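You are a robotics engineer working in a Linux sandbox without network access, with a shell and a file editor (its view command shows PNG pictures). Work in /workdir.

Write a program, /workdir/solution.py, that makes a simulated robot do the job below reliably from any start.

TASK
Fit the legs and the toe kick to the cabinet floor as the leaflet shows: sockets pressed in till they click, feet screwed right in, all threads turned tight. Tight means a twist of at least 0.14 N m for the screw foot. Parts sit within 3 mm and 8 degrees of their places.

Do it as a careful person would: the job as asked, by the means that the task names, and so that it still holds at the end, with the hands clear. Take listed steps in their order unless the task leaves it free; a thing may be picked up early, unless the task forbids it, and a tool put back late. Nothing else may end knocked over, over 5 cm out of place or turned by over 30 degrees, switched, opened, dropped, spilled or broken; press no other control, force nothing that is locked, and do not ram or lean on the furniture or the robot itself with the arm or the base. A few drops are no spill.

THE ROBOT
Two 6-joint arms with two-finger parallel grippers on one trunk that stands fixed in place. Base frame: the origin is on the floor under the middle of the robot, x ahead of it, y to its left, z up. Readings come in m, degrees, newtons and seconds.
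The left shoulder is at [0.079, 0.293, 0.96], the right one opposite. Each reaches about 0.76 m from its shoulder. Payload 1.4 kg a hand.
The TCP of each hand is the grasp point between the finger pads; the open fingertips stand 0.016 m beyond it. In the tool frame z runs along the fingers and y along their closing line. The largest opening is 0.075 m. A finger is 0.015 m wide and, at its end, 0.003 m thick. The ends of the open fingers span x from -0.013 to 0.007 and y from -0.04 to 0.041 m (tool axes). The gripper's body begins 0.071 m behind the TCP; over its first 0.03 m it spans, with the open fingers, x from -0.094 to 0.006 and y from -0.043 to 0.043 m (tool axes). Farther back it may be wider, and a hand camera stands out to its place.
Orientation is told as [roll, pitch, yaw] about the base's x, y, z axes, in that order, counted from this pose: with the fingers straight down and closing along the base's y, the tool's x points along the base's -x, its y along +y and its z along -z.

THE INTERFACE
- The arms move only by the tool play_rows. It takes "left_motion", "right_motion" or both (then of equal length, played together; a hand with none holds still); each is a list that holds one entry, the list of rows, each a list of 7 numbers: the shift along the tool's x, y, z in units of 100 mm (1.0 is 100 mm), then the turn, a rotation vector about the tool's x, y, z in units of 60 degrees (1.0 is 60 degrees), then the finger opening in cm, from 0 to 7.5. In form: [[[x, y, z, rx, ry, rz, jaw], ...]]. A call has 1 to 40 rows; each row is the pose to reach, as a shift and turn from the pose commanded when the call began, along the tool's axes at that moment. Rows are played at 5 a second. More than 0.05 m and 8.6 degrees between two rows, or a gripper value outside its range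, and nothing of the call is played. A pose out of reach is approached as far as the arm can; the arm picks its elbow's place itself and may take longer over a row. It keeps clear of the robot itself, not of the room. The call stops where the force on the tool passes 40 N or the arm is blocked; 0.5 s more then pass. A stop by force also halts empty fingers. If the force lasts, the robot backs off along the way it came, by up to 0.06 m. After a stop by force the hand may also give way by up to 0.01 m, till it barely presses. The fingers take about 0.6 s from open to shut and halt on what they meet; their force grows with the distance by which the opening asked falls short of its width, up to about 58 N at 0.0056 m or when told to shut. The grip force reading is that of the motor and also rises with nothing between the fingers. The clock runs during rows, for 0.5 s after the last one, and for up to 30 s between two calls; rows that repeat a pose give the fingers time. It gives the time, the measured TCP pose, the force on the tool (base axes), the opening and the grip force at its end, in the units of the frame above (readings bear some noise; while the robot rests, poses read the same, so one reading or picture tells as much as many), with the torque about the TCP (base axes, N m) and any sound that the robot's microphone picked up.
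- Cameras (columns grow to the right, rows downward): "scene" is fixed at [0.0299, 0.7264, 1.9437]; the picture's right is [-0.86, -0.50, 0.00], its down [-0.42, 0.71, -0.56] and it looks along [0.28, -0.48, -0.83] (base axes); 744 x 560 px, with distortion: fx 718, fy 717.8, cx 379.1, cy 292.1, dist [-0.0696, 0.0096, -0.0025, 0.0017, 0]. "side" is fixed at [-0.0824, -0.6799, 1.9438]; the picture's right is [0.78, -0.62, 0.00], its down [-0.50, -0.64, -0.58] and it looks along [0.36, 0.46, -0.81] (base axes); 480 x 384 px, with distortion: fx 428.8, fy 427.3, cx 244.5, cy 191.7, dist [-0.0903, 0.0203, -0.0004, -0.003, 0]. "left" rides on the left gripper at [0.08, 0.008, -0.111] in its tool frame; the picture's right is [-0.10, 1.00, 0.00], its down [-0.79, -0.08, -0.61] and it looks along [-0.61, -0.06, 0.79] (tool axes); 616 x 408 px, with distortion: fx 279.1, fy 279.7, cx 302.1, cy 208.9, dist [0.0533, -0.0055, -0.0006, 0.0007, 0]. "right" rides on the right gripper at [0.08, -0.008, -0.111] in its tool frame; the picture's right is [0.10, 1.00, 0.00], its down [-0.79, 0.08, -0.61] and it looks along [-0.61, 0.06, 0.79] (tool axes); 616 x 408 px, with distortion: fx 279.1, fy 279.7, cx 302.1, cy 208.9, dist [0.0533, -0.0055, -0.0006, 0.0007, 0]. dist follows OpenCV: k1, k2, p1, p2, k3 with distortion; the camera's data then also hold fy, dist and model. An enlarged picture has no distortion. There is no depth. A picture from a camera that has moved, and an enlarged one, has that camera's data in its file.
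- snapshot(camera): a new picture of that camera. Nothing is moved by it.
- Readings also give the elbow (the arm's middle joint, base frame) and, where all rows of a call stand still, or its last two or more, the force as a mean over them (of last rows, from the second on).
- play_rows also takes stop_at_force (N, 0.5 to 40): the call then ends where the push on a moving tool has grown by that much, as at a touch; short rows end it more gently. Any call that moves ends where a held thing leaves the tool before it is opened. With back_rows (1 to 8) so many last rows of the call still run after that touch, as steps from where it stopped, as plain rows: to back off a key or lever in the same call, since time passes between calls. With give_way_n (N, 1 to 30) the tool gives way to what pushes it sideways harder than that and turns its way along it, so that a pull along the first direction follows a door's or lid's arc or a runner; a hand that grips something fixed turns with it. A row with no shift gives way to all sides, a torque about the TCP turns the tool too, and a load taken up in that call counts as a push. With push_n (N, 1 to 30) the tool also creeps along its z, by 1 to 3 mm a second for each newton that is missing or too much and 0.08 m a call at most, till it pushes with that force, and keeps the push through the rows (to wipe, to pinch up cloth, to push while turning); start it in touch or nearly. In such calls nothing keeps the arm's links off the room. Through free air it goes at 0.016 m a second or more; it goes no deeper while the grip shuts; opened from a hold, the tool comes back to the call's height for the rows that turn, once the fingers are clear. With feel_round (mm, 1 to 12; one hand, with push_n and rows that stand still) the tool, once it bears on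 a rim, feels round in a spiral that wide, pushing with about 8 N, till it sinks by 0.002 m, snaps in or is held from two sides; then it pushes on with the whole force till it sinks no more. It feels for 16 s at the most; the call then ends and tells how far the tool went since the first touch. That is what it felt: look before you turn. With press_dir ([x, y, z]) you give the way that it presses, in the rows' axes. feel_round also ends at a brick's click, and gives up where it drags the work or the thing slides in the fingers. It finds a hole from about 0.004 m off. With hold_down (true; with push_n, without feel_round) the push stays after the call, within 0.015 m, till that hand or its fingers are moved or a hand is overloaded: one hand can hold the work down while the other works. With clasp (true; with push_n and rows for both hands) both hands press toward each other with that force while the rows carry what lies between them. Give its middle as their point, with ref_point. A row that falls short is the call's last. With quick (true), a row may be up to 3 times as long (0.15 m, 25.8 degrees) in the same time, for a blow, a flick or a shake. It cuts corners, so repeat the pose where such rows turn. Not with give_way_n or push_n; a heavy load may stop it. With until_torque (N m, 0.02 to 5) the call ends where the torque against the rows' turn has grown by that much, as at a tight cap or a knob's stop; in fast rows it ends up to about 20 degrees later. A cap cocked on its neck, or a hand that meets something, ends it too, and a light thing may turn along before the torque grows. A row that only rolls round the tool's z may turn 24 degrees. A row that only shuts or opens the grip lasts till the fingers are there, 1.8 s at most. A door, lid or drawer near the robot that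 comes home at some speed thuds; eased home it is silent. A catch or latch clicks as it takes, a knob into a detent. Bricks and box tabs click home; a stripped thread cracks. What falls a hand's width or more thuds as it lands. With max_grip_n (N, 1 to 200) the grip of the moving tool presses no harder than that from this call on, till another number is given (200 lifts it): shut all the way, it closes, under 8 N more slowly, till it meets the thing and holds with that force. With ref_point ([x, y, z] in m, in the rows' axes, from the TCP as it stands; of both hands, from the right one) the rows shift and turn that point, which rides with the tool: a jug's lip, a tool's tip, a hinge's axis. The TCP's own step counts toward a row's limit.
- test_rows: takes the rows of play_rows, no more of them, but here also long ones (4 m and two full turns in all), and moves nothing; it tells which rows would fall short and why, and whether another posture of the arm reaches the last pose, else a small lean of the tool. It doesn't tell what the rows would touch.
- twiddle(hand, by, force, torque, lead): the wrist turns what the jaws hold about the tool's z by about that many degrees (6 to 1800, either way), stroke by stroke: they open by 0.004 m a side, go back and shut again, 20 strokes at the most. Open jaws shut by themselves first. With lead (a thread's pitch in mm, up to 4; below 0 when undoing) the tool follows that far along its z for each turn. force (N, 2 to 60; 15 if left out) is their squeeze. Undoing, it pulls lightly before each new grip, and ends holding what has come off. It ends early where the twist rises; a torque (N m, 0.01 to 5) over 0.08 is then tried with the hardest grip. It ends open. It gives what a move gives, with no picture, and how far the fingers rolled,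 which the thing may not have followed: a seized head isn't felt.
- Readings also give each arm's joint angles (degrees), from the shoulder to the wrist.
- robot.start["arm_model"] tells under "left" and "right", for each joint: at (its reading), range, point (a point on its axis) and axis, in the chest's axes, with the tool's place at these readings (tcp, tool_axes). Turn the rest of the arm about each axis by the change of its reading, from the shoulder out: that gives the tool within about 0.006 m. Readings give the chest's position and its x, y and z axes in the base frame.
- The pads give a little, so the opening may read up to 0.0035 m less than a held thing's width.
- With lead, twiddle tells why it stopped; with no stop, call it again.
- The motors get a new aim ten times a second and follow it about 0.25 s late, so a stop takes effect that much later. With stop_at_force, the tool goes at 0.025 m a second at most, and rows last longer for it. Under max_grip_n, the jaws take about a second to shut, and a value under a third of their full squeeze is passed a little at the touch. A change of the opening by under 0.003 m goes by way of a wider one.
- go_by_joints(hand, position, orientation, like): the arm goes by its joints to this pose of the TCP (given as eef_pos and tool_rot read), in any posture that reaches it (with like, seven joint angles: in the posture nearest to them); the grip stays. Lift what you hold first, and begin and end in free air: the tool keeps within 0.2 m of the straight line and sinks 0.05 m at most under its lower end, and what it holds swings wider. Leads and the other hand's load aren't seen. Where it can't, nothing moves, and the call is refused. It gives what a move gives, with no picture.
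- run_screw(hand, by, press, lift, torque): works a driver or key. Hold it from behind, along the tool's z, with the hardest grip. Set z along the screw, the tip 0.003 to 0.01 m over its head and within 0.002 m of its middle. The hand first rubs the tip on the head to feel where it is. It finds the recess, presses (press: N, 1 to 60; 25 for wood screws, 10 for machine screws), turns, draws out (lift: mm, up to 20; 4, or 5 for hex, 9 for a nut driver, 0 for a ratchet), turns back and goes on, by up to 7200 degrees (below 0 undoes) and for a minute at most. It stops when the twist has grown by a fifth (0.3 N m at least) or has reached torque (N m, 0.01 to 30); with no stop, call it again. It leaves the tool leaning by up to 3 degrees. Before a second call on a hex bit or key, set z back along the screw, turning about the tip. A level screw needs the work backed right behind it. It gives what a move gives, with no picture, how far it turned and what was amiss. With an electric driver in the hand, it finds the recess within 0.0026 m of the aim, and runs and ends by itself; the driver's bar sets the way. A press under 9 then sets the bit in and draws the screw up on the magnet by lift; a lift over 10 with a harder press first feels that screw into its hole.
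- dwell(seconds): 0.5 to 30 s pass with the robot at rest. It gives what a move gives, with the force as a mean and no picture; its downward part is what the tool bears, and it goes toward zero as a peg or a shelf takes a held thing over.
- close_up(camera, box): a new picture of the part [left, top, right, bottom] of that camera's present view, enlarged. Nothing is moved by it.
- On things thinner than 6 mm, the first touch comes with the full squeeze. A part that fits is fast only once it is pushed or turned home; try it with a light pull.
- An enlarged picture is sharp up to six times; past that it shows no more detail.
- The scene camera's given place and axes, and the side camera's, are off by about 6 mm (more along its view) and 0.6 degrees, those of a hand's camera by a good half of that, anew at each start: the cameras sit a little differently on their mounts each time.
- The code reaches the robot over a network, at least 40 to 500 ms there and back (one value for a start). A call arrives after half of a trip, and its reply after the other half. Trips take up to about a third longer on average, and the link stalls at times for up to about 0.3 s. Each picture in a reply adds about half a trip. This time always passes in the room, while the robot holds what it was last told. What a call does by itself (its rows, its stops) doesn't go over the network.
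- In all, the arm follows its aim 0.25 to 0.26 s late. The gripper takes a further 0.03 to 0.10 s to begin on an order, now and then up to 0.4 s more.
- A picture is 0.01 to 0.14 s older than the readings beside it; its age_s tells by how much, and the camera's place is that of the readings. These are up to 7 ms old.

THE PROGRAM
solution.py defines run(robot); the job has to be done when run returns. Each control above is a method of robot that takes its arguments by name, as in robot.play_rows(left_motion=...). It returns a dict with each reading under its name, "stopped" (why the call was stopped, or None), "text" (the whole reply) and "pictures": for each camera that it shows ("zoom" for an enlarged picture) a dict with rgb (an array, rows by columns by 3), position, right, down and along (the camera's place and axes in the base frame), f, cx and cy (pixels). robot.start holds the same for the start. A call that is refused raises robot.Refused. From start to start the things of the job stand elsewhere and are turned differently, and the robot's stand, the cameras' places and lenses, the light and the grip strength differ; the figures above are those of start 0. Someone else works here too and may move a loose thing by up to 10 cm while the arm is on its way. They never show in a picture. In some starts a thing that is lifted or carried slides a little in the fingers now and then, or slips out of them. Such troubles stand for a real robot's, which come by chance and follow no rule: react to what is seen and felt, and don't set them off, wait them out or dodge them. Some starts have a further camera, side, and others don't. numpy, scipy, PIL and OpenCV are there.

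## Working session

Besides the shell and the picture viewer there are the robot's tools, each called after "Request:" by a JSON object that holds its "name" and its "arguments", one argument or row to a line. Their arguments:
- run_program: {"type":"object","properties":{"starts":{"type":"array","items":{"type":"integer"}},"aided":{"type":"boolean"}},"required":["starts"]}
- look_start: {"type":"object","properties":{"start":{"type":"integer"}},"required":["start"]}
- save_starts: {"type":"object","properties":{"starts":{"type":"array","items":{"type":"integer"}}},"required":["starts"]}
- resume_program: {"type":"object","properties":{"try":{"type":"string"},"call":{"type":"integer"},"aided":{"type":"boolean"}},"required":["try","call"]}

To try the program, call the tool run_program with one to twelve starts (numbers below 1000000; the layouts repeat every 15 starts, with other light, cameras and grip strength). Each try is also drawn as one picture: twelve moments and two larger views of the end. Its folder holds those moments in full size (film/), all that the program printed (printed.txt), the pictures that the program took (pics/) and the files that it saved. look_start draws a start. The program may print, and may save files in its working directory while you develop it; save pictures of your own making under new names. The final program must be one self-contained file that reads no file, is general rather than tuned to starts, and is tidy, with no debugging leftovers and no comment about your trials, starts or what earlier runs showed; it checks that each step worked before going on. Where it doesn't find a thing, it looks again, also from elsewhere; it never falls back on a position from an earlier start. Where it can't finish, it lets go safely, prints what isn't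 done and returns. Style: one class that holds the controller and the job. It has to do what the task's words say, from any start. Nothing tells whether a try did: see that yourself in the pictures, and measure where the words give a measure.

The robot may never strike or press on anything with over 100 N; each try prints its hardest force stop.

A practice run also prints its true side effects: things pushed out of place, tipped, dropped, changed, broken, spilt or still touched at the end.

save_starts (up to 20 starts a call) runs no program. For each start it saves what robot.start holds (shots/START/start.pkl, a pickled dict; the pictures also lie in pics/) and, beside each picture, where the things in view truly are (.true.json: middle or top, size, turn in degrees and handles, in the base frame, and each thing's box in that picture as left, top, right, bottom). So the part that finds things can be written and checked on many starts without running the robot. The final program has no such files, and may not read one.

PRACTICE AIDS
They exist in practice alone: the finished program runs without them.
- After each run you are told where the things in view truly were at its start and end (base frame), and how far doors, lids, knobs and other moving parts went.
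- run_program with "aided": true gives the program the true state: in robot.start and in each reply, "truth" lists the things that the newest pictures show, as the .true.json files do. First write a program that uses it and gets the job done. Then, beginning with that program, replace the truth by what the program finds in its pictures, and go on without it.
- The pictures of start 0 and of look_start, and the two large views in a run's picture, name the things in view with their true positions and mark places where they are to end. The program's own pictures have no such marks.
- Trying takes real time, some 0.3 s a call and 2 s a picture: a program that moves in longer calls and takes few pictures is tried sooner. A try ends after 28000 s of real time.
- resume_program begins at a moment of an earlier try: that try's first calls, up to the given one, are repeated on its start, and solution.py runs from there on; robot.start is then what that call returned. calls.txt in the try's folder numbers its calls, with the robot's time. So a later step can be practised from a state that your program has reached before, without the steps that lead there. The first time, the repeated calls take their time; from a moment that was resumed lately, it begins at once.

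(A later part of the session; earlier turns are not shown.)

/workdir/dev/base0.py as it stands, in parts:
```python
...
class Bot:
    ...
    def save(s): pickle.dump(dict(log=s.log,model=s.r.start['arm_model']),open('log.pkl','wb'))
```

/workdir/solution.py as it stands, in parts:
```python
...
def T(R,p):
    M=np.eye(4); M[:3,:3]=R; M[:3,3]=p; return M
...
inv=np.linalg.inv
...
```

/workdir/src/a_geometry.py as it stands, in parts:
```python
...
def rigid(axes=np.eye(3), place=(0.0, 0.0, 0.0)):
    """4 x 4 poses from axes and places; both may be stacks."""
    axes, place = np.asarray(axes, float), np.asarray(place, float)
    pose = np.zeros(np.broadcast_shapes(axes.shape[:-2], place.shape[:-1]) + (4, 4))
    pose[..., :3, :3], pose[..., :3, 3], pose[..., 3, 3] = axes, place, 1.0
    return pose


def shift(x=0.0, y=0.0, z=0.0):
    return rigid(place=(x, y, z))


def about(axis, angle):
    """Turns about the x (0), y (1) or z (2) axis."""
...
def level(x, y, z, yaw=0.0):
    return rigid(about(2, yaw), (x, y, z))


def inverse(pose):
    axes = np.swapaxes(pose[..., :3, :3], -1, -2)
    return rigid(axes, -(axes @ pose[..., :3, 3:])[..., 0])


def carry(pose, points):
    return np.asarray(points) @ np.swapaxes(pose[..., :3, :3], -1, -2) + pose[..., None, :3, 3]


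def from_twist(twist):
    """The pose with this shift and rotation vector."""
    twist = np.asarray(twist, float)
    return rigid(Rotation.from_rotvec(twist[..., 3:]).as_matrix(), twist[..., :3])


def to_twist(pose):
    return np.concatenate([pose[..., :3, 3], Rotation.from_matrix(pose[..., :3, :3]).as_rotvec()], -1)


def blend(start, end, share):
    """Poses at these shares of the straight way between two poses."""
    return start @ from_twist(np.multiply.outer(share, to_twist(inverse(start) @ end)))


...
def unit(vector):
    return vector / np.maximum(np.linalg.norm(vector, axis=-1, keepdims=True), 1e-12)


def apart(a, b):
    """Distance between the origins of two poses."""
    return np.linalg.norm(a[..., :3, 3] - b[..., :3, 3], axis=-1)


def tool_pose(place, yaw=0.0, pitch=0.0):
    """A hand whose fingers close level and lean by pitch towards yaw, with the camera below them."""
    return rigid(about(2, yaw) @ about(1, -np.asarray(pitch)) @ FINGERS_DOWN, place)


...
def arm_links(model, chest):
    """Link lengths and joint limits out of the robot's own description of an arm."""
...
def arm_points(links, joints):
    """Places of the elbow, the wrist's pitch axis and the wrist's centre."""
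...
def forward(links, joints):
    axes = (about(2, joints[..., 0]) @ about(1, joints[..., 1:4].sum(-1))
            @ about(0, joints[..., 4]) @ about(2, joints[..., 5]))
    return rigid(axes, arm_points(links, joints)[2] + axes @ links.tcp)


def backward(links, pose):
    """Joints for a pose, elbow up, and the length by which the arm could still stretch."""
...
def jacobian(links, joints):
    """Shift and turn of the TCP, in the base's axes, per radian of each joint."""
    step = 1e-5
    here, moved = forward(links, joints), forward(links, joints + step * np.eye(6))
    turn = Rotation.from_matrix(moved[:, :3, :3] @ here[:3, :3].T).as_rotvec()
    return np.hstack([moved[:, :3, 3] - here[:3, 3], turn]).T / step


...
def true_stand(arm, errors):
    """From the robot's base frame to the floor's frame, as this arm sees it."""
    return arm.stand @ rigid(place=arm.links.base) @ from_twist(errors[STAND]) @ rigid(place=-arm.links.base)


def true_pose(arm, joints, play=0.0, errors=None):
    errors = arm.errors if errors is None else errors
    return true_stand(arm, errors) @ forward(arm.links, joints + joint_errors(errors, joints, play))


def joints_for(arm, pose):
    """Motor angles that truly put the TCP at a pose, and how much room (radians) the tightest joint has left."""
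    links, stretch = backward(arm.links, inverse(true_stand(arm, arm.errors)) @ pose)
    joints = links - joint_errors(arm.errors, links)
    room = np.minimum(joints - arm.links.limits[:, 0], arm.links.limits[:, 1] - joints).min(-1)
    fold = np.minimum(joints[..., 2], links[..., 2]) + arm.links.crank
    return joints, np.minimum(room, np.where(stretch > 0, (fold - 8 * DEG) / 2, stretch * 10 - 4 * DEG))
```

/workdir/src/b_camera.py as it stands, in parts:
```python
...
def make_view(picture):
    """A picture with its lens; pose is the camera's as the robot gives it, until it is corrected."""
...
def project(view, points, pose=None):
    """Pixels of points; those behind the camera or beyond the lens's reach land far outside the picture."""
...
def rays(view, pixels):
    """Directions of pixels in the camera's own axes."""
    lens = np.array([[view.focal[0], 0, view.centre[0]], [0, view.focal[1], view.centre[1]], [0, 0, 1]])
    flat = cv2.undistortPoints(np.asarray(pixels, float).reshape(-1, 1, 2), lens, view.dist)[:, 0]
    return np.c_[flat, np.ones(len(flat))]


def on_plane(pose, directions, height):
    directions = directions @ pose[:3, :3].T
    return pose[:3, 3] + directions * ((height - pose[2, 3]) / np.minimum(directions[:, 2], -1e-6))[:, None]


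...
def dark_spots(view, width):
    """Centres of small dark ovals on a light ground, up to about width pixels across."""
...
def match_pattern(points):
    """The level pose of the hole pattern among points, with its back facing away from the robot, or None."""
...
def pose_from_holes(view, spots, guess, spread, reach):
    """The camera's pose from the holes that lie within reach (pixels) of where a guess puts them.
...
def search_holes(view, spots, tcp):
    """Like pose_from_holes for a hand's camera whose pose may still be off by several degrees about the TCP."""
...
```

```bash
cd /workdir; cat > src/j_control.py <<'EOF'


class CabinetFitter:
    """The controller of both arms, and the job."""

    def __init__(self, robot):
        self.robot = robot
        self.reading = robot.start
        self.sounds = []
        self.lenses = {name: make_view(picture) for name, picture in robot.start["pictures"].items()}
        self.stands = {name: lens.pose for name, lens in self.lenses.items() if name not in HANDS}
        self.arms = [self.make_arm(hand) for hand in HANDS]

    # ------------------------------------------------------------------------------------------ controller

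    def make_arm(self, hand):
        links = arm_links(self.reading["arm_model"][hand], np.array(self.reading["chest position"]))
        read = self.read_pose(hand)
        joints = backward(links, read)[0]
        return SimpleNamespace(
            name=hand, links=links, stand=shift(z=-BENCH_HEIGHT), errors=np.zeros(30), sightings=[],
            mount=inverse(read) @ self.lenses[hand].pose, joints=joints, aim=joints, play=np.zeros(6), gap=OPEN,
            load=None)

    def read_pose(self, hand):
        axes = Rotation.from_euler("xyz", self.reading[f"{hand}_tool_rot"], degrees=True).as_matrix()
        return rigid(axes @ FINGERS_DOWN, self.reading[f"{hand}_eef_pos"])

    def note_joints(self, arm, joints):
        arm.play = np.clip(arm.play + (joints - arm.joints) / (0.15 * DEG), -1, 1)
        arm.joints = joints

    def call(self, control, **arguments):
        self.reading = getattr(self.robot, control)(**arguments)
        for arm in self.arms:
            self.note_joints(arm, backward(arm.links, self.read_pose(arm.name))[0])
        return self.reading["stopped"]

    def pose(self, arm):
        return true_pose(arm, arm.joints, arm.play)

    def width(self, arm):
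        return self.reading[f"{arm.name}_finger_gap"]

    def play(self, arm, path, gaps=None, **options):
        """Plays a path of joint angles, one row each, in as few calls as may be. Tells why it stopped, or None."""
        path = np.asarray(path)
        gaps = np.broadcast_to(arm.gap if gaps is None else gaps, len(path))
        for first in range(0, len(path), 40):
            part = slice(first, first + 40)
            twists = to_twist(inverse(forward(arm.links, arm.aim)) @ forward(arm.links, path[part]))
            rows = np.c_[twists[:, :3] * 10, twists[:, 3:] / (60 * DEG), np.clip(gaps[part], 0, OPEN) * 100]
            for joints in path[part][:-1] - arm.aim + arm.joints:
                self.note_joints(arm, joints + 0.5 * DEG * np.sign(arm.joints - joints) * 0)
            stopped = self.call("play_rows", **{f"{arm.name}_motion": [rows.round(6).tolist()]}, **options)
            arm.aim, arm.gap = (arm.joints if stopped else path[part][-1]), gaps[part][-1]
            if stopped:
                return stopped
        return None

    def rows_along(self, arm, corners, speed=1.0):
        """Joint angles, a row apart, along straight lines in joint space from the present aim through the corners."""
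        corners = np.vstack([arm.aim, corners])
        fine = np.vstack([np.linspace(a, b, 2 + int(np.abs(b - a).max() / DEG))[1:]
                          for a, b in zip(corners, corners[1:])])
        fine = np.vstack([arm.aim, fine])
        poses = forward(arm.links, fine)
        steps = to_twist(inverse(poses[:-1]) @ poses[1:])
        cost = np.maximum(np.linalg.norm(steps[:, :3], axis=1) / (46 * MM), np.linalg.norm(steps[:, 3:], axis=1) / (8 * DEG))
        cost = np.r_[0, np.cumsum(np.maximum(cost, np.abs(np.diff(fine, axis=0)).max(1) / (12 * DEG)) / speed + 1e-9)]
        count = int(np.ceil(cost[-1] + (1.0 if cost[-1] > 1 else 0)))
        pace = np.ones(count)
        pace[[0, -1]] = 0.5
        marks = np.cumsum(pace) / pace.sum() * cost[-1]
        return np.stack([np.interp(marks, cost, column) for column in fine.T], 1)

    def line_to(self, arm, pose):
        """Joint angles along the straight way of the TCP from where it is aimed to a pose."""
        start = true_pose(arm, arm.aim)
        return joints_for(arm, blend(start, pose, np.linspace(0, 1, 2 + int(apart(start, pose) / (10 * MM)))[1:]))[0]

    def move(self, arm, pose, speed=1.0, **options):
        return self.play(arm, self.rows_along(arm, self.line_to(arm, pose), speed), **options)

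    def settle(self, arm, pose, within=0.6 * MM, tries=4):
        """Works off the joints' friction until the TCP stands at a pose; the aim then counts from there."""
        for _ in range(tries):
            here = self.pose(arm)
            miss = to_twist(inverse(here) @ pose)
            if np.linalg.norm(miss[:3]) < within and np.linalg.norm(miss[3:]) < within * 10:
                break
            step = joints_for(arm, pose)[0] - joints_for(arm, here)[0]
            self.play(arm, [arm.aim + step])

    def set_gap(self, arm, gap, force=None):
        options = {} if force is None else {"max_grip_n": force}
        return self.play(arm, [arm.aim], gap, **options)

    # --------------------------------------------------------------------------------------------- cameras

    def camera_pose(self, name):
        if name in self.stands:
            return self.stands[name]
        arm = self.arms[HANDS.index(name)]
        return self.pose(arm) @ arm.mount @ from_twist(arm.errors[MOUNT])

    def photo(self, name, points=None, margin=0.15):
        """A picture with the best known pose of its camera; enlarged about the points where some are given."""
        lens = self.lenses[name]
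        if points is None:
            picture = self.robot.snapshot(camera=name)["pictures"][name]
        else:
            pixels = np.clip(project(lens, points, self.camera_pose(name)), 0, lens.size - 1)
            share = np.clip(((pixels.max(0) - pixels.min(0)) / lens.size).max() * (1 + 2 * margin), 1 / 6, 1)
            half = lens.size * share / 2
            middle = np.clip((pixels.max(0) + pixels.min(0)) / 2, half, lens.size - half)
            box = [int(round(value)) for value in (*(middle - half), *(middle + half))]
            picture = self.robot.close_up(camera=name, box=box)["pictures"]["zoom"]
        view = make_view(picture)
        view.name = name
        if name in HANDS:
            arm = self.arms[HANDS.index(name)]
            self.note_joints(arm, backward(arm.links, view.pose @ inverse(arm.mount))[0])
            view.hand = SimpleNamespace(joints=arm.joints, play=arm.play, gap=self.width(arm))
        view.pose = self.camera_pose(name)
        return view

    def learn(self, arm, view, fit):
        """Adds a measured pose of the hand's camera to what is known of the arm's errors."""
        slack = np.diag(np.r_[[0.35 * MM] * 3, [0.07 * DEG] * 3] ** 2)
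        weight = np.linalg.cholesky(np.linalg.inv(fit.covariance + slack)).T
        arm.sightings.append((view.hand.joints, view.hand.play, inverse(fit.pose), weight))
        joints, play, seen, weights = (np.array(column) for column in zip(*arm.sightings))

        def misses(scaled):
            errors = scaled * ERROR_SPREAD
            cameras = true_pose(arm, joints, play, errors) @ arm.mount @ from_twist(errors[MOUNT])
            return np.r_[(weights @ to_twist(seen @ cameras)[..., None]).ravel(), scaled]

        fit = least_squares(misses, arm.errors / ERROR_SPREAD, loss="soft_l1", f_scale=2.0, max_nfev=12)
        arm.errors = fit.x * ERROR_SPREAD

    def sight_holes(self, arm, view):
        """Corrects a hand camera's view, and the arm's errors, by the floor's holes. Tells whether it saw enough."""
        spots = dark_spots(view, view.focal[0] * 8 * MM / max(view.pose[2, 3] - FLOOR_TOP, 0.1))
        fit = None
        if len(arm.sightings) > 2:
            fit = pose_from_holes(view, spots, view.pose, np.r_[[5 * MM] * 3, [1 * DEG] * 3], view.focal[0] * 1.5 * DEG)
        if len(arm.sightings) < 6 and (fit is None or fit.count < 8) and len(spots) >= 8:
            fit = search_holes(view, spots, self.pose(arm))
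        if fit is None or fit.count < 6:
            return False
        self.learn(arm, view, fit)
        view.pose = fit.pose
        return True

    def park_joints(self, arm):
        side = np.sign(arm.links.base[1])
        return np.array([side * 62, -12, 112, 70, 0, 0]) * DEG

    def find_floor(self):
        """Finds the cabinet floor in the fixed cameras and refers all cameras and arms to it."""
        found = {}
        for name in self.stands:
            view = self.photo(name)
            spots = on_plane(view.pose, rays(view, dark_spots(view, view.focal[0] * 9 * MM)), BENCH_HEIGHT + FLOOR_TOP)
            floor = match_pattern(spots[np.hypot(spots[:, 0], spots[:, 1]) < 0.9])
            if floor is not None:
                found[name] = floor @ shift(z=BENCH_HEIGHT)
        floors = list(found.values())
        floor = blend(floors[0], floors[-1], 0.5)
        for arm in self.arms:
            arm.stand = inverse(floor)
        for name in list(self.stands):
            self.stands[name] = inverse(found.get(name, floor)) @ self.stands[name]
            view = self.photo(name, HOLES, 0.3)
            width = view.focal[0] * 8 * MM / np.linalg.norm(view.pose[:3, 3])
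            fit = pose_from_holes(view, dark_spots(view, width), view.pose, np.r_[[12 * MM] * 3, [1 * DEG] * 3], 2 * width)
            if fit:
                self.stands[name] = fit.pose
            print(name, name in found, fit and fit.count)

    def calibration_poses(self, arm):
        base = carry(arm.stand, [arm.links.base])[0]
        towards = np.arctan2(-base[1], -base[0])
        for turn, pitch, back, height in ((0, 0, 0.06, 0.20), (-65, 0, 0.05, 0.17), (-30, 22, 0.13, 0.19),
                                          (0, 38, 0.16, 0.17), (30, 22, 0.13, 0.19), (65, 0, 0.05, 0.17),
                                          (10, 8, 0.03, 0.15)):
            yaw = towards + turn * DEG
            place = np.array([-back * np.cos(yaw), -back * np.sin(yaw), height])
            inward = np.r_[unit(base[:2] - place[:2]), 0]
            poses = tool_pose(place + np.arange(0, 0.25, 0.01)[:, None] * inward, yaw, pitch * DEG)
            fits = joints_for(arm, poses)[1] > 6 * DEG
            if fits.any():
                yield poses[fits.argmax()]

    def calibrate(self, arm):
        views = []
        for pose in self.calibration_poses(arm):
            rows = self.rows_along(arm, [joints_for(arm, pose)[0]])
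            self.play(arm, [*rows, rows[-1]])
            view = self.photo(arm.name)
            before = view.pose
            if self.sight_holes(arm, view):
                views.append(view)
            print(arm.name, len(views), (to_twist(inverse(before) @ view.pose) * np.r_[[1000] * 3, [1 / DEG] * 3]).round(2))
        return views
EOF
sed -i 's/self.note_joints(arm, joints + 0.5 \* DEG \* np.sign(arm.joints - joints) \* 0)/self.note_joints(arm, joints)/' src/j_control.py
python3 - <<'EOF'
import re
s=open('/workdir/src/j_control.py').read()
s=s.replace("""            for joints in path[part][:-1] - arm.aim + arm.joints:
                self.note_joints(arm, joints)
""","""            start = arm.aim
            for joints in path[part]:
                moved = joints - start
                arm.play = np.where(np.abs(moved) > 1.5 * DEG, np.sign(moved), arm.play)
                start = np.where(np.abs(moved) > 1.5 * DEG, joints, start)
            arm.joints = np.where(start == arm.aim, arm.joints, start - arm.play * DEG)
""")
open('/workdir/src/j_control.py','w').write(s)
EOF
cat > dev/common.py <<'EOF'


import pickle, time
np.set_printoptions(precision=4, suppress=True, linewidth=220)
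def mmdeg(t): return (np.asarray(t) * np.r_[[1000] * 3, [1 / DEG] * 3]).round(2)
class Dev(CabinetFitter):
    def __init__(s, robot):
        super().__init__(robot); s.views=[]; s.log=[]; s.t0=time.time()
    def photo(s, name, *a, tag=None, **k):
        v=super().photo(name,*a,**k); v.tag=tag; v.time=s.reading['time_s']
        if v.hand: v.tcp=s.pose(s.arms[HANDS.index(name)])
        s.views.append(v); return v
    def call(s, control, **a):
        r=super().call(control,**a)
        extra=[k for k in s.reading if not k.startswith(('left','right','chest')) and k not in('stopped','text','pictures','time_s','truth')]
        if r or extra: print('   !!',s.reading['time_s'],r,{k:s.reading[k] for k in extra})
        return r
    def dump(s, **more):
        pickle.dump(dict(views=s.views,log=s.log,arms=s.arms,stands=s.stands,truth=s.robot.start.get('truth'),**more),open('log.pkl','wb'))
    def go(s, arm, pose, speed=1.0):
        q,room=joints_for(arm,pose)
        if room<0: print('   no room',room/DEG)
        rows=s.rows_along(arm,[q],speed); return s.play(arm,[*rows,rows[-1]])
    def park(s, arm): s.play(arm, s.rows_along(arm,[s.park_joints(arm)]))
    def setup(s, hands=HANDS):
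        for arm in s.arms: s.park(arm)
        s.find_floor()
        for arm in s.arms:
            if arm.name in hands:
                s.calibrate(arm); print(arm.name,'zeros',(arm.errors[ZEROS]/DEG).round(2),'sag',(arm.errors[SAG]/DEG).round(2),'play',(arm.errors[PLAY]/DEG).round(2),'stand',mmdeg(arm.errors[STAND]),'mount',mmdeg(arm.errors[MOUNT]))
                if arm.name!=hands[-1]: s.park(arm)
        print('setup done',s.reading['time_s'],round(time.time()-s.t0))
    def truth(s, name, floor, truth=None):
        """true things in the floor frame"""
        out=[]
        for t in truth or s.robot.start['truth']:
            if t['name']==name: out.append((inverse(floor)@level(*t['centre'],t['yaw']*DEG),t['tilt']))
        return out
EOF
cat > dev/e2.py <<'EOF'
def run(robot):
    s=Dev(robot); s.setup(); L,R=s.arms
    floor=level(0.5,-0.07,0.74)
    try:
        rng=np.random.default_rng(0)
        for k in range(5):
            goal=tool_pose(np.r_[rng.uniform(-0.09,0.05),rng.uniform(-0.14,-0.05),0.07],rng.uniform(-10,40)*DEG,rng.uniform(20,35)*DEG)
            s.go(R,goal); e=[mmdeg(to_twist(inverse(goal)@s.pose(R)))]
            for i in range(4):
                s.settle(R,goal,0,1); e.append(mmdeg(to_twist(inverse(goal)@s.pose(R))))
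            print([(float(np.linalg.norm(x[:3]).round(1)),float(np.linalg.norm(x[3:]).round(1))) for x in e])
            v=s.photo('right'); b=v.pose; ok=s.sight_holes(R,v); print('  pred err',ok,mmdeg(to_twist(inverse(b)@v.pose)))
        # press test
        s.set_gap(R,0)
        for pitch in (0,30):
            goal=tool_pose([-0.11,-0.06,0.05],0.3,pitch*DEG); s.go(R,goal)
            for z in (40,36,33,30,26,22,16,10,4,22,40):
                goal[2,3]=z*MM; s.move(R,goal); 
                Jm=jacobian(R.links,R.joints); tq=Jm.T@np.r_[s.reading['right_force'],s.reading['right_torque']]
                print(pitch,z,(s.pose(R)[:3,3]*1000).round(1),'F',s.reading['right_force'],'dq',((R.joints-R.aim)/DEG).round(2),'tq',tq.round(2))
        s.set_gap(R,OPEN)
        # gripper portraits
        for yaw in (0,45,-45,90):
          for gap in ((OPEN,0.034) if yaw in(0,90) else (OPEN,)):
            s.go(R,tool_pose([-0.1,-0.15,0.17],yaw*DEG,0)); s.set_gap(R,gap)
            tcp=s.pose(R); pts=carry(tcp,[(0,0,0.02),(-0.04,0,-0.25),(0.1,0,-0.1),(-0.12,0,-0.1)])
            for c in s.stands:
                v=s.photo(c,pts,0.1,tag='portrait'); v.tcp=tcp; v.gap=gap; v.q=R.joints
            s.photo('right',tag='fingers') if yaw==0 else None
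        s.set_gap(R,OPEN)
    finally: s.dump()
EOF
cat > build.sh <<'EOF'
#!/bin/bash
# build.sh [dev file]: joins the sources to solution.py
cd /workdir
if [ -n "$1" ]; then cat src/[a-y]_*.py dev/common.py "$1" > solution.py; else cat src/[a-z]_*.py > solution.py; fi
cat src/[a-y]_*.py > lib.py
python3 -m py_compile solution.py
EOF
chmod +x build.sh; ./build.sh dev/e2.py
```

```text
(no output)
```

Request:
{"name": "run_program", "arguments": {
  "starts": [4],
  "aided": true
}}

```text
start 4: the program ran to its end; ended at 116 s after 118 calls; force stops 1, the hardest at 40 N; side effects: none; picture: runs/006_start4/film.png
truly, at the start (base frame, m): leg tube middle [0.441, 0.36, 0.785], turned 9.0 degrees; leg tube middle [0.716, 0.162, 0.785], turned 109.0 degrees; leg tube middle [0.447, 0.419, 0.785], turned -121.0 degrees; leg tube middle [0.528, 0.142, 0.785], turned 176.0 degrees; toe kick clip middle [0.747, -0.292, 0.749], turned -91.0 degrees; toe kick clip middle [0.529, -0.516, 0.749], turned 88.0 degrees; toe kick middle [0.679, -0.07, 0.796], turned -90.0 degrees; leg socket middle [0.362, -0.318, 0.758], turned 90.0 degrees; screw foot middle [0.413, -0.398, 0.76], turned -91.0 degrees; leg socket middle [0.357, 0.168, 0.758], turned -116.0 degrees; screw foot middle [0.686, -0.377, 0.761], turned -28.0 degrees; leg socket middle [0.404, -0.513, 0.758], turned 151.0 degrees; screw foot middle [0.622, -0.526, 0.761], turned -90.0 degrees; leg socket middle [0.356, 0.267, 0.758], turned -176.0 degrees; screw foot middle [0.352, -0.401, 0.761], turned -168.0 degrees; holder block middle [0.525, 0.24, 0.752], turned -90.0 degrees
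truly, at the end (base frame, m): leg tube middle [0.441, 0.36, 0.785], turned 9.0 degrees; leg tube middle [0.716, 0.162, 0.785], turned 109.0 degrees; leg tube middle [0.447, 0.419, 0.785], turned -121.0 degrees; leg tube middle [0.528, 0.142, 0.785], turned 176.0 degrees; toe kick clip middle [0.747, -0.292, 0.749], turned -91.0 degrees; toe kick clip middle [0.529, -0.516, 0.749], turned 88.0 degrees; toe kick middle [0.679, -0.07, 0.796], turned -90.0 degrees; leg socket middle [0.362, -0.318, 0.758], turned 90.0 degrees; screw foot middle [0.413, -0.398, 0.76], turned -91.0 degrees; leg socket middle [0.357, 0.168, 0.758], turned -116.0 degrees; screw foot middle [0.686, -0.377, 0.761], turned -28.0 degrees; leg socket middle [0.404, -0.513, 0.758], turned 151.0 degrees; screw foot middle [0.622, -0.526, 0.761], turned -90.0 degrees; leg socket middle [0.356, 0.267, 0.758], turned -176.0 degrees; screw foot middle [0.352, -0.401, 0.761], turned -168.0 degrees; cabinet floor middle [0.483, -0.07, 0.749], turned -90.0 degrees
0.   -0.04]
30 33 [-108.6  -60.1   35.5] F [-0.5, 0.0, 1.4] dq [-0.2  -0.29 -0.32  0.52 -0.41 -0.16] tq [ 0.09 -0.36 -0.11  0.03 -0.05  0.01]
30 30 [-108.4  -59.6   35. ] F [-1.6, -2.1, 4.3] dq [-0.14 -0.77 -0.31  0.8  -0.39 -0.22] tq [-0.43 -0.96  0.07  0.28  0.24 -0.07]
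30 26 [-107.7  -58.9   34.9] F [-2.1, -1.5, 7.8] dq [-0.1  -1.46 -0.46  1.43 -0.43 -0.21] tq [-0.06 -2.1  -0.66  0.07 -0.01 -0.05]
30 22 [-105.6  -58.    34.7] F [-5.3, -2.0, 10.3] dq [-0.31 -2.03 -0.65  1.67 -0.43 -0.28] tq [ 0.26 -2.45  0.    0.51 -0.12  0.02]
30 16 [-103.8  -56.7   34.1] F [-6.9, -5.5, 16.1] dq [-0.01 -2.98 -0.73  2.13 -0.21 -0.19] tq [-0.52 -3.98 -0.15  0.63  0.27 -0.18]
30 10 [-100.5  -55.    33.8] F [-6.0, -2.1, 16.2] dq [-0.22 -3.88 -0.72  1.98 -0.36 -0.42] tq [ 0.36 -4.49 -1.21  0.03 -0.11  0.01]
   !! 91.3 stopped in row 1 (right hand): the force on the tool passed its limit at 40 N (the readings are from after the stop); the commanded pose is now the measured one {'stops so far': '1, the hardest at 40 N', 'stopped in row 1 (right hand)': 'the force on the tool passed its limit at 40 N (the readings are from after the stop); the commanded pose is now the measured one'}
30 4 [-97.8 -53.9  35.8] F [0.4, 1.3, -0.9] dq [0. 0. 0. 0. 0. 0.] tq [ 0.28  0.07 -0.26 -0.21 -0.15  0.15]
   !! 92.1 None {'stops so far': '1, the hardest at 40 N'}
30 22 [-98.3 -54.4  34. ] F [-1.7, -1.3, 9.1] dq [ 0.03 -1.36 -0.48 -1.32  0.09 -0.28] tq [-0.17 -2.83 -1.32 -0.34  0.12  0.01]
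   !! 92.8 None {'stops so far': '1, the hardest at 40 N'}
30 40 [-109.4  -60.2   35.8] F [2.2, 0.5, -2.7] dq [ 0.15  0.78  0.21 -1.16  0.19 -0.22] tq [-0.25  0.42 -0.39 -0.39  0.1   0.02]
   !! 94.0 None {'stops so far': '1, the hardest at 40 N'}
   !! 96.1 None {'stops so far': '1, the hardest at 40 N'}
   !! 96.9 None {'stops so far': '1, the hardest at 40 N'}
   !! 98.1 None {'stops so far': '1, the hardest at 40 N'}
   !! 99.1 None {'stops so far': '1, the hardest at 40 N'}
   !! 101.5 None {'stops so far': '1, the hardest at 40 N'}
   !! 102.5 None {'stops so far': '1, the hardest at 40 N'}
   !! 106.0 None {'stops so far': '1, the hardest at 40 N'}
   !! 106.8 None {'stops so far': '1, the hardest at 40 N'}
   !! 111.3 None {'stops so far': '1, the hardest at 40 N'}
   !! 112.0 None {'stops so far': '1, the hardest at 40 N'}
   !! 113.2 None {'stops so far': '1, the hardest at 40 N'}
   !! 114.3 None {'stops so far': '1, the hardest at 40 N'}
   !! 116.0 None {'stops so far': '1, the hardest at 40 N'}
```

```bash
cd /workdir; head -52 runs/006_start4/printed.txt | cut -c1-210
```

```text
scene True 16
side True 16
left 1 [-10.35  -5.52  -0.6   -0.36   1.47  -0.67]
left 2 [-1.71 -0.21 -1.95  0.4  -0.27  0.  ]
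left 3 [-0.41  0.55 -1.5   0.12 -0.17  0.19]
left 4 [ 0.63  1.42 -0.8  -0.09 -0.13 -0.2 ]
left 5 [-0.37  0.48 -0.22  0.23  0.03 -0.02]
left 6 [-0.25  0.57 -0.26 -0.01  0.01 -0.07]
left 7 [ 0.3   0.3   0.11  0.11  0.05 -0.08]
left zeros [ 0.02 -0.09  0.22 -0.88 -0.13 -1.25] sag [-0.    0.17  0.13  0.47  0.11  0.  ] play [-0.15 -0.   -0.05 -0.04 -0.03 -0.02] stand [-8.87  1.37 -0.95  0.73 -0.31  0.09] mount [-2.34  2.26 -1.59  0.2  -
right 1 [ 2.28 -0.76 -4.77  1.48  0.28 -1.33]
right 2 [ 3.45 -1.84 -0.52 -0.24  0.19 -0.06]
right 3 [-1.17 -0.89 -0.57  0.28 -0.06 -0.32]
right 4 [ 0.83 -0.39 -0.1  -0.24  0.09 -0.33]
right 5 [ 0.51  0.02 -1.21  0.07  0.08  0.1 ]
right 6 [ 0.95 -1.31  0.32 -0.13 -0.12  0.04]
right 7 [-0.24 -0.39 -0.26  0.17 -0.18  0.08]
right zeros [ 0.   -0.11  0.41  1.04  0.29 -1.25] sag [ 0.    0.33  0.05  0.56 -0.08 -0.  ] play [-0.09 -0.07 -0.05 -0.04 -0.02 -0.05] stand [ 0.7   4.52  0.83 -0.62 -0.36  0.01] mount [ 0.68 -2.71 -2.96  0.03 
setup done 46.7 86
[(5.0, 0.7), (0.8, 0.2), (1.3, 0.3), (2.2, 0.4), (1.8, 0.3)]
  pred err True [-0.01 -0.39  1.01  0.14  0.17  0.18]
[(2.3, 0.7), (0.8, 0.3), (2.2, 0.2), (2.5, 0.1), (2.4, 0.3)]
  pred err True [ 0.05 -0.11  0.18  0.02 -0.1   0.05]
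[(3.7, 0.6), (1.4, 0.3), (1.0, 0.2), (1.1, 0.2), (1.5, 0.3)]
  pred err True [ 0.17 -0.13  0.1   0.12 -0.08 -0.02]
[(3.1, 0.3), (0.4, 0.3), (1.8, 0.4), (1.7, 0.4), (1.6, 0.2)]
  pred err True [ 0.43 -0.62  0.61  0.    0.07  0.04]
[(5.4, 1.0), (1.2, 0.4), (2.6, 0.9), (0.6, 0.3), (3.3, 0.2)]
  pred err True [-0.04  0.06  0.14 -0.1  -0.04  0.08]
0 40 [-108.1  -63.2   43. ] F [-3.9, -1.1, 2.2] dq [-0.25 -0.49  0.1   0.14  0.41 -0.09] tq [ 0.27  0.02  1.2   1.13 -0.1   0.03]
0 36 [-108.   -62.6   38.7] F [-1.1, -0.6, 0.8] dq [-0.18 -0.3  -0.15  0.29  0.4  -0.03] tq [-0.06  0.    0.39  0.39  0.02  0.04]
0 33 [-107.7  -62.2   36.7] F [-0.5, -0.9, 0.1] dq [-0.15 -0.42 -0.2   0.38  0.42  0.01] tq [-0.2   0.2   0.38  0.28  0.14 -0.04]
0 30 [-107.2  -62.1   34.7] F [-1.1, -0.6, 2.9] dq [-0.16 -0.54 -0.27  0.47  0.43 -0.01] tq [ 0.   -0.81 -0.05  0.38  0.02 -0.02]
0 26 [-107.3  -62.3   34. ] F [2.6, 0.5, 7.5] dq [-0.3  -1.   -0.34  0.99  0.43 -0.05] tq [-0.32 -2.92 -2.09 -0.16  0.1   0.04]
0 22 [-107.5  -62.2   34. ] F [0.8, 0.5, 6.8] dq [-0.17 -1.53 -0.47  1.67  0.43 -0.01] tq [ 0.06 -2.48 -1.46  0.09 -0.09 -0.01]
0 16 [-107.4  -62.2   33.6] F [-2.1, -0.5, 9.9] dq [-0.2  -2.24 -0.68  2.58  0.43 -0.04] tq [ 0.22 -3.03 -0.87  0.91 -0.16 -0.01]
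0 10 [-107.3  -61.9   33.3] F [0.3, -1.4, 13.2] dq [-0.16 -2.95 -0.93  3.55  0.44 -0.  ] tq [-0.5  -4.45 -2.04  0.68  0.11 -0.06]
0 4 [-107.4  -61.8   32.9] F [-0.6, -1.7, 15.3] dq [-0.14 -3.71 -1.06  4.44  0.44  0.02] tq [-0.45 -4.98 -2.    1.01  0.04 -0.05]
0 22 [-107.5  -61.9   33.9] F [4.4, 1.9, 4.6] dq [-0.2  -1.54 -0.57  1.77  0.43 -0.04] tq [-0.13 -2.38 -2.51 -0.87  0.05  0.03]
0 40 [-110.6  -63.2   37.1] F [3.3, 0.2, -1.9] dq [-0.09  0.36  0.15 -0.05  0.39 -0.03] tq [-0.48  0.08 -0.85 -0.83  0.25 -0.05]
30 40 [-108.4  -60.    43.2] F [2.2, 1.3, -1.4] dq [-0.31 -0.42 -0.29  0.48 -0.54 -0.27] tq [ 0.06  0.05 -0.71 -0.45 -0.03  0.  ]
30 36 [-109.5  -60.5   38.6] F [-1.9, -1.2, 1.4] dq [-0.21 -0.43 -0.18  0.6  -0.49 -0.24] tq [-0.04 -0.    0.69  0.48  0.   -0.04]
30 33 [-108.6  -60.1   35.5] F [-0.5, 0.0, 1.4] dq [-0.2  -0.29 -0.32  0.52 -0.41 -0.16] tq [ 0.09 -0.36 -0.11  0.03 -0.05  0.01]
30 30 [-108.4  -59.6   35. ] F [-1.6, -2.1, 4.3] dq [-0.14 -0.77 -0.31  0.8  -0.39 -0.22] tq [-0.43 -0.96  0.07  0.28  0.24 -0.07]
30 26 [-107.7  -58.9   34.9] F [-2.1, -1.5, 7.8] dq [-0.1  -1.46 -0.46  1.43 -0.43 -0.21] tq [-0.06 -2.1  -0.66  0.07 -0.01 -0.05]
30 22 [-105.6  -58.    34.7] F [-5.3, -2.0, 10.3] dq [-0.31 -2.03 -0.65  1.67 -0.43 -0.28] tq [ 0.26 -2.45  0.    0.51 -0.12  0.02]
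30 16 [-103.8  -56.7   34.1] F [-6.9, -5.5, 16.1] dq [-0.01 -2.98 -0.73  2.13 -0.21 -0.19] tq [-0.52 -3.98 -0.15  0.63  0.27 -0.18]
30 10 [-100.5  -55.    33.8] F [-6.0, -2.1, 16.2] dq [-0.22 -3.88 -0.72  1.98 -0.36 -0.42] tq [ 0.36 -4.49 -1.21  0.03 -0.11  0.01]
   !! 91.3 stopped in row 1 (right hand): the force on the tool passed its limit at 40 N (the readings are from after the stop); the commanded pose is now the measured one {'stops so far': '1, the hardest at 40
30 4 [-97.8 -53.9  35.8] F [0.4, 1.3, -0.9] dq [0. 0. 0. 0. 0. 0.] tq [ 0.28  0.07 -0.26 -0.21 -0.15  0.15]
   !! 92.1 None {'stops so far': '1, the hardest at 40 N'}
30 22 [-98.3 -54.4  34. ] F [-1.7, -1.3, 9.1] dq [ 0.03 -1.36 -0.48 -1.32  0.09 -0.28] tq [-0.17 -2.83 -1.32 -0.34  0.12  0.01]
```

```bash
cd /workdir; cat > tools/dv.py <<'EOF'
import sys,pickle; sys.path.insert(0,'/workdir')
from lib import *
from PIL import Image
np.set_printoptions(precision=4,suppress=True,linewidth=200)
def mmdeg(t): return (np.asarray(t) * np.r_[[1000] * 3, [1 / DEG] * 3]).round(2)
def load(run): 
    import glob
    return pickle.load(open(glob.glob(f'/workdir/runs/{run}*/log.pkl')[0],'rb'))
def bright(rgb,g=0.6): return np.ascontiguousarray((255*(rgb/255.)**g).astype(np.uint8))
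def line(im,v,P,c=(255,0,0),closed=False):
    cv2.polylines(im,[(project(v,np.asarray(P,float))*8).round().astype(np.int32)],closed,c,1,cv2.LINE_AA,3)
def dots(im,px,c=(255,0,0),r=1):
    for p in px: cv2.circle(im,tuple((p*8).round().astype(int)),int(r*8),c,-1,cv2.LINE_AA,3)
def sheet(ims,nc,fn='/tmp/a.png',scale=1):
    w=max(i.shape[1] for i in ims); h=max(i.shape[0] for i in ims); W=np.zeros((h*((len(ims)+nc-1)//nc),w*nc,3),np.uint8)
    for n,i in enumerate(ims): W[h*(n//nc):h*(n//nc)+i.shape[0],w*(n%nc):w*(n%nc)+i.shape[1]]=i
    if scale!=1: W=cv2.resize(W,None,fx=scale,fy=scale,interpolation=cv2.INTER_AREA)
    Image.fromarray(W).save(fn)
def wire(im,v,pose,pts,c=(255,0,0)):
    pts=np.array(pts,float); h=ConvexHull(pts); E={}
    for s,n in zip(h.simplices,h.equations):
        for a,b in((0,1),(1,2),(0,2)): E.setdefault(tuple(sorted((s[a],s[b]))),[]).append(n[:3])
    for e,n in E.items():
        if n[0]@n[1]<0.999: line(im,v,carry(pose,pts[list(e)]),c)
def boxpts(x,y,z): return np.array(list(itertools.product(x,y,z)))*MM
EOF
python3 - <<'EOF'
import sys; sys.path.insert(0,'tools')
from dv import *
D=load('006'); V=[v for v in D['views'] if v.tag=='portrait']; ims=[]
for v in V:
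    im=bright(v.rgb)
    wire(im,v,v.tcp,boxpts((-94,6),(-43,43),(-101,-71)),(0,255,0))
    wire(im,v,v.tcp,boxpts((70,90),(-18,2),(-121,-101)),(255,255,0))
    for s in(1,-1): line(im,v,carry(v.tcp,[(0,s*v.gap/2,0.016),(0,s*v.gap/2,-0.071)]))
    line(im,v,carry(v.tcp,[(-0.044,0,-0.1),(-0.044,0,-0.166)]),(0,255,255))
    ims.append(im)
sheet([ims[i] for i in (0,2,4,6,8,10)],3)
EOF
```

```text
(no output)
```

View /tmp/a.png

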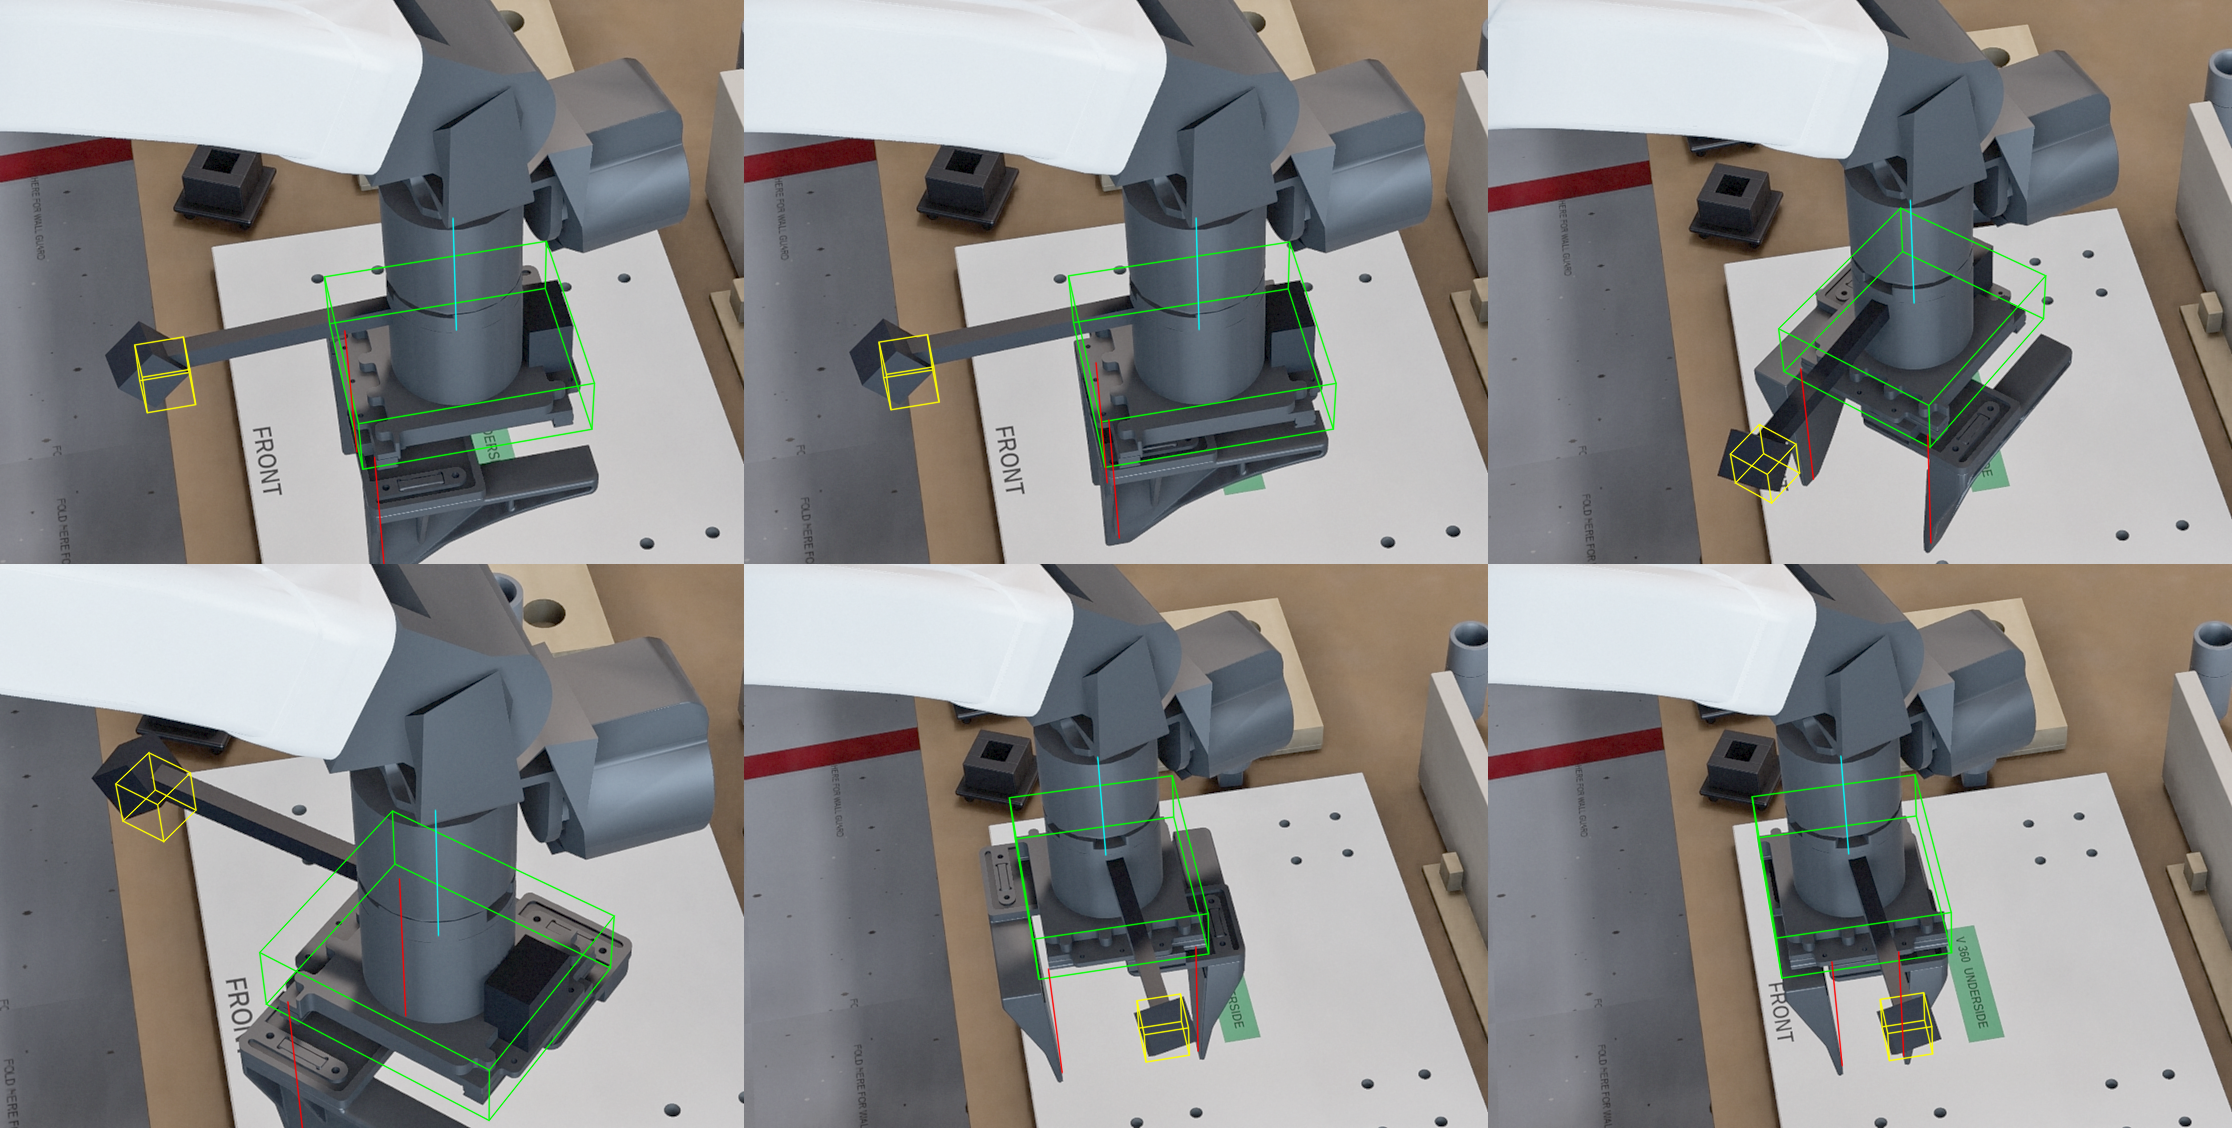

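```bash
cd /workdir; python3 - <<'EOF'
import sys; sys.path.insert(0,'tools')
from dv import *
D=load('006'); V=[v for v in D['views'] if v.tag in('portrait','fingers')]; ims=[]
R=D['arms'][1]
def ring(z,x0,x1,y1): return [(x,y,z) for x in(x0,x1) for y in(0,y1)]
blade=np.array(ring(16,-10,4,3)+ring(-5,-16,6,8)+ring(-35,-35,7,20)+ring(-55,-50,8,29))*MM
bar=np.array(ring(-50,-60,8,29)+ring(-60,-100,8,29)+ring(-71,-100,8,29))*MM
for v in V:
    im=bright(v.rgb); gap=v.hand.gap if v.hand else v.gap
    for s in(1,-1):
        for P,c in((blade,(255,0,0)),(bar,(255,255,0))):
            wire(im,v,v.tcp,(P+[0,gap/2,0])*[1,s,1],c)
    if not v.hand:
        C=v.tcp@R.mount; wire(im,v,C,boxpts((-13,13),(-13,13),(-26,0)),(0,255,0))
        q=v.q; el,wp,wc=arm_points(R.links,q); S=true_stand(R,R.errors)
        F=S@rigid(about(2,q[0])@about(1,q[1:4].sum()),wc)
        wire(im,v,F,boxpts((-112,-38),(-30,30),(-45,30)),(0,255,255))
    ims.append(im)
print([ (v.name,v.tag) for v in V])
sheet([ims[i] for i in (0,1,2,5,9,13)],3)
EOF
```

```text
[('scene', 'portrait'), ('side', 'portrait'), ('right', 'fingers'), ('scene', 'portrait'), ('side', 'portrait'), ('right', 'fingers'), ('scene', 'portrait'), ('side', 'portrait'), ('scene', 'portrait'), ('side', 'portrait'), ('scene', 'portrait'), ('side', 'portrait'), ('scene', 'portrait'), ('side', 'portrait')]
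```

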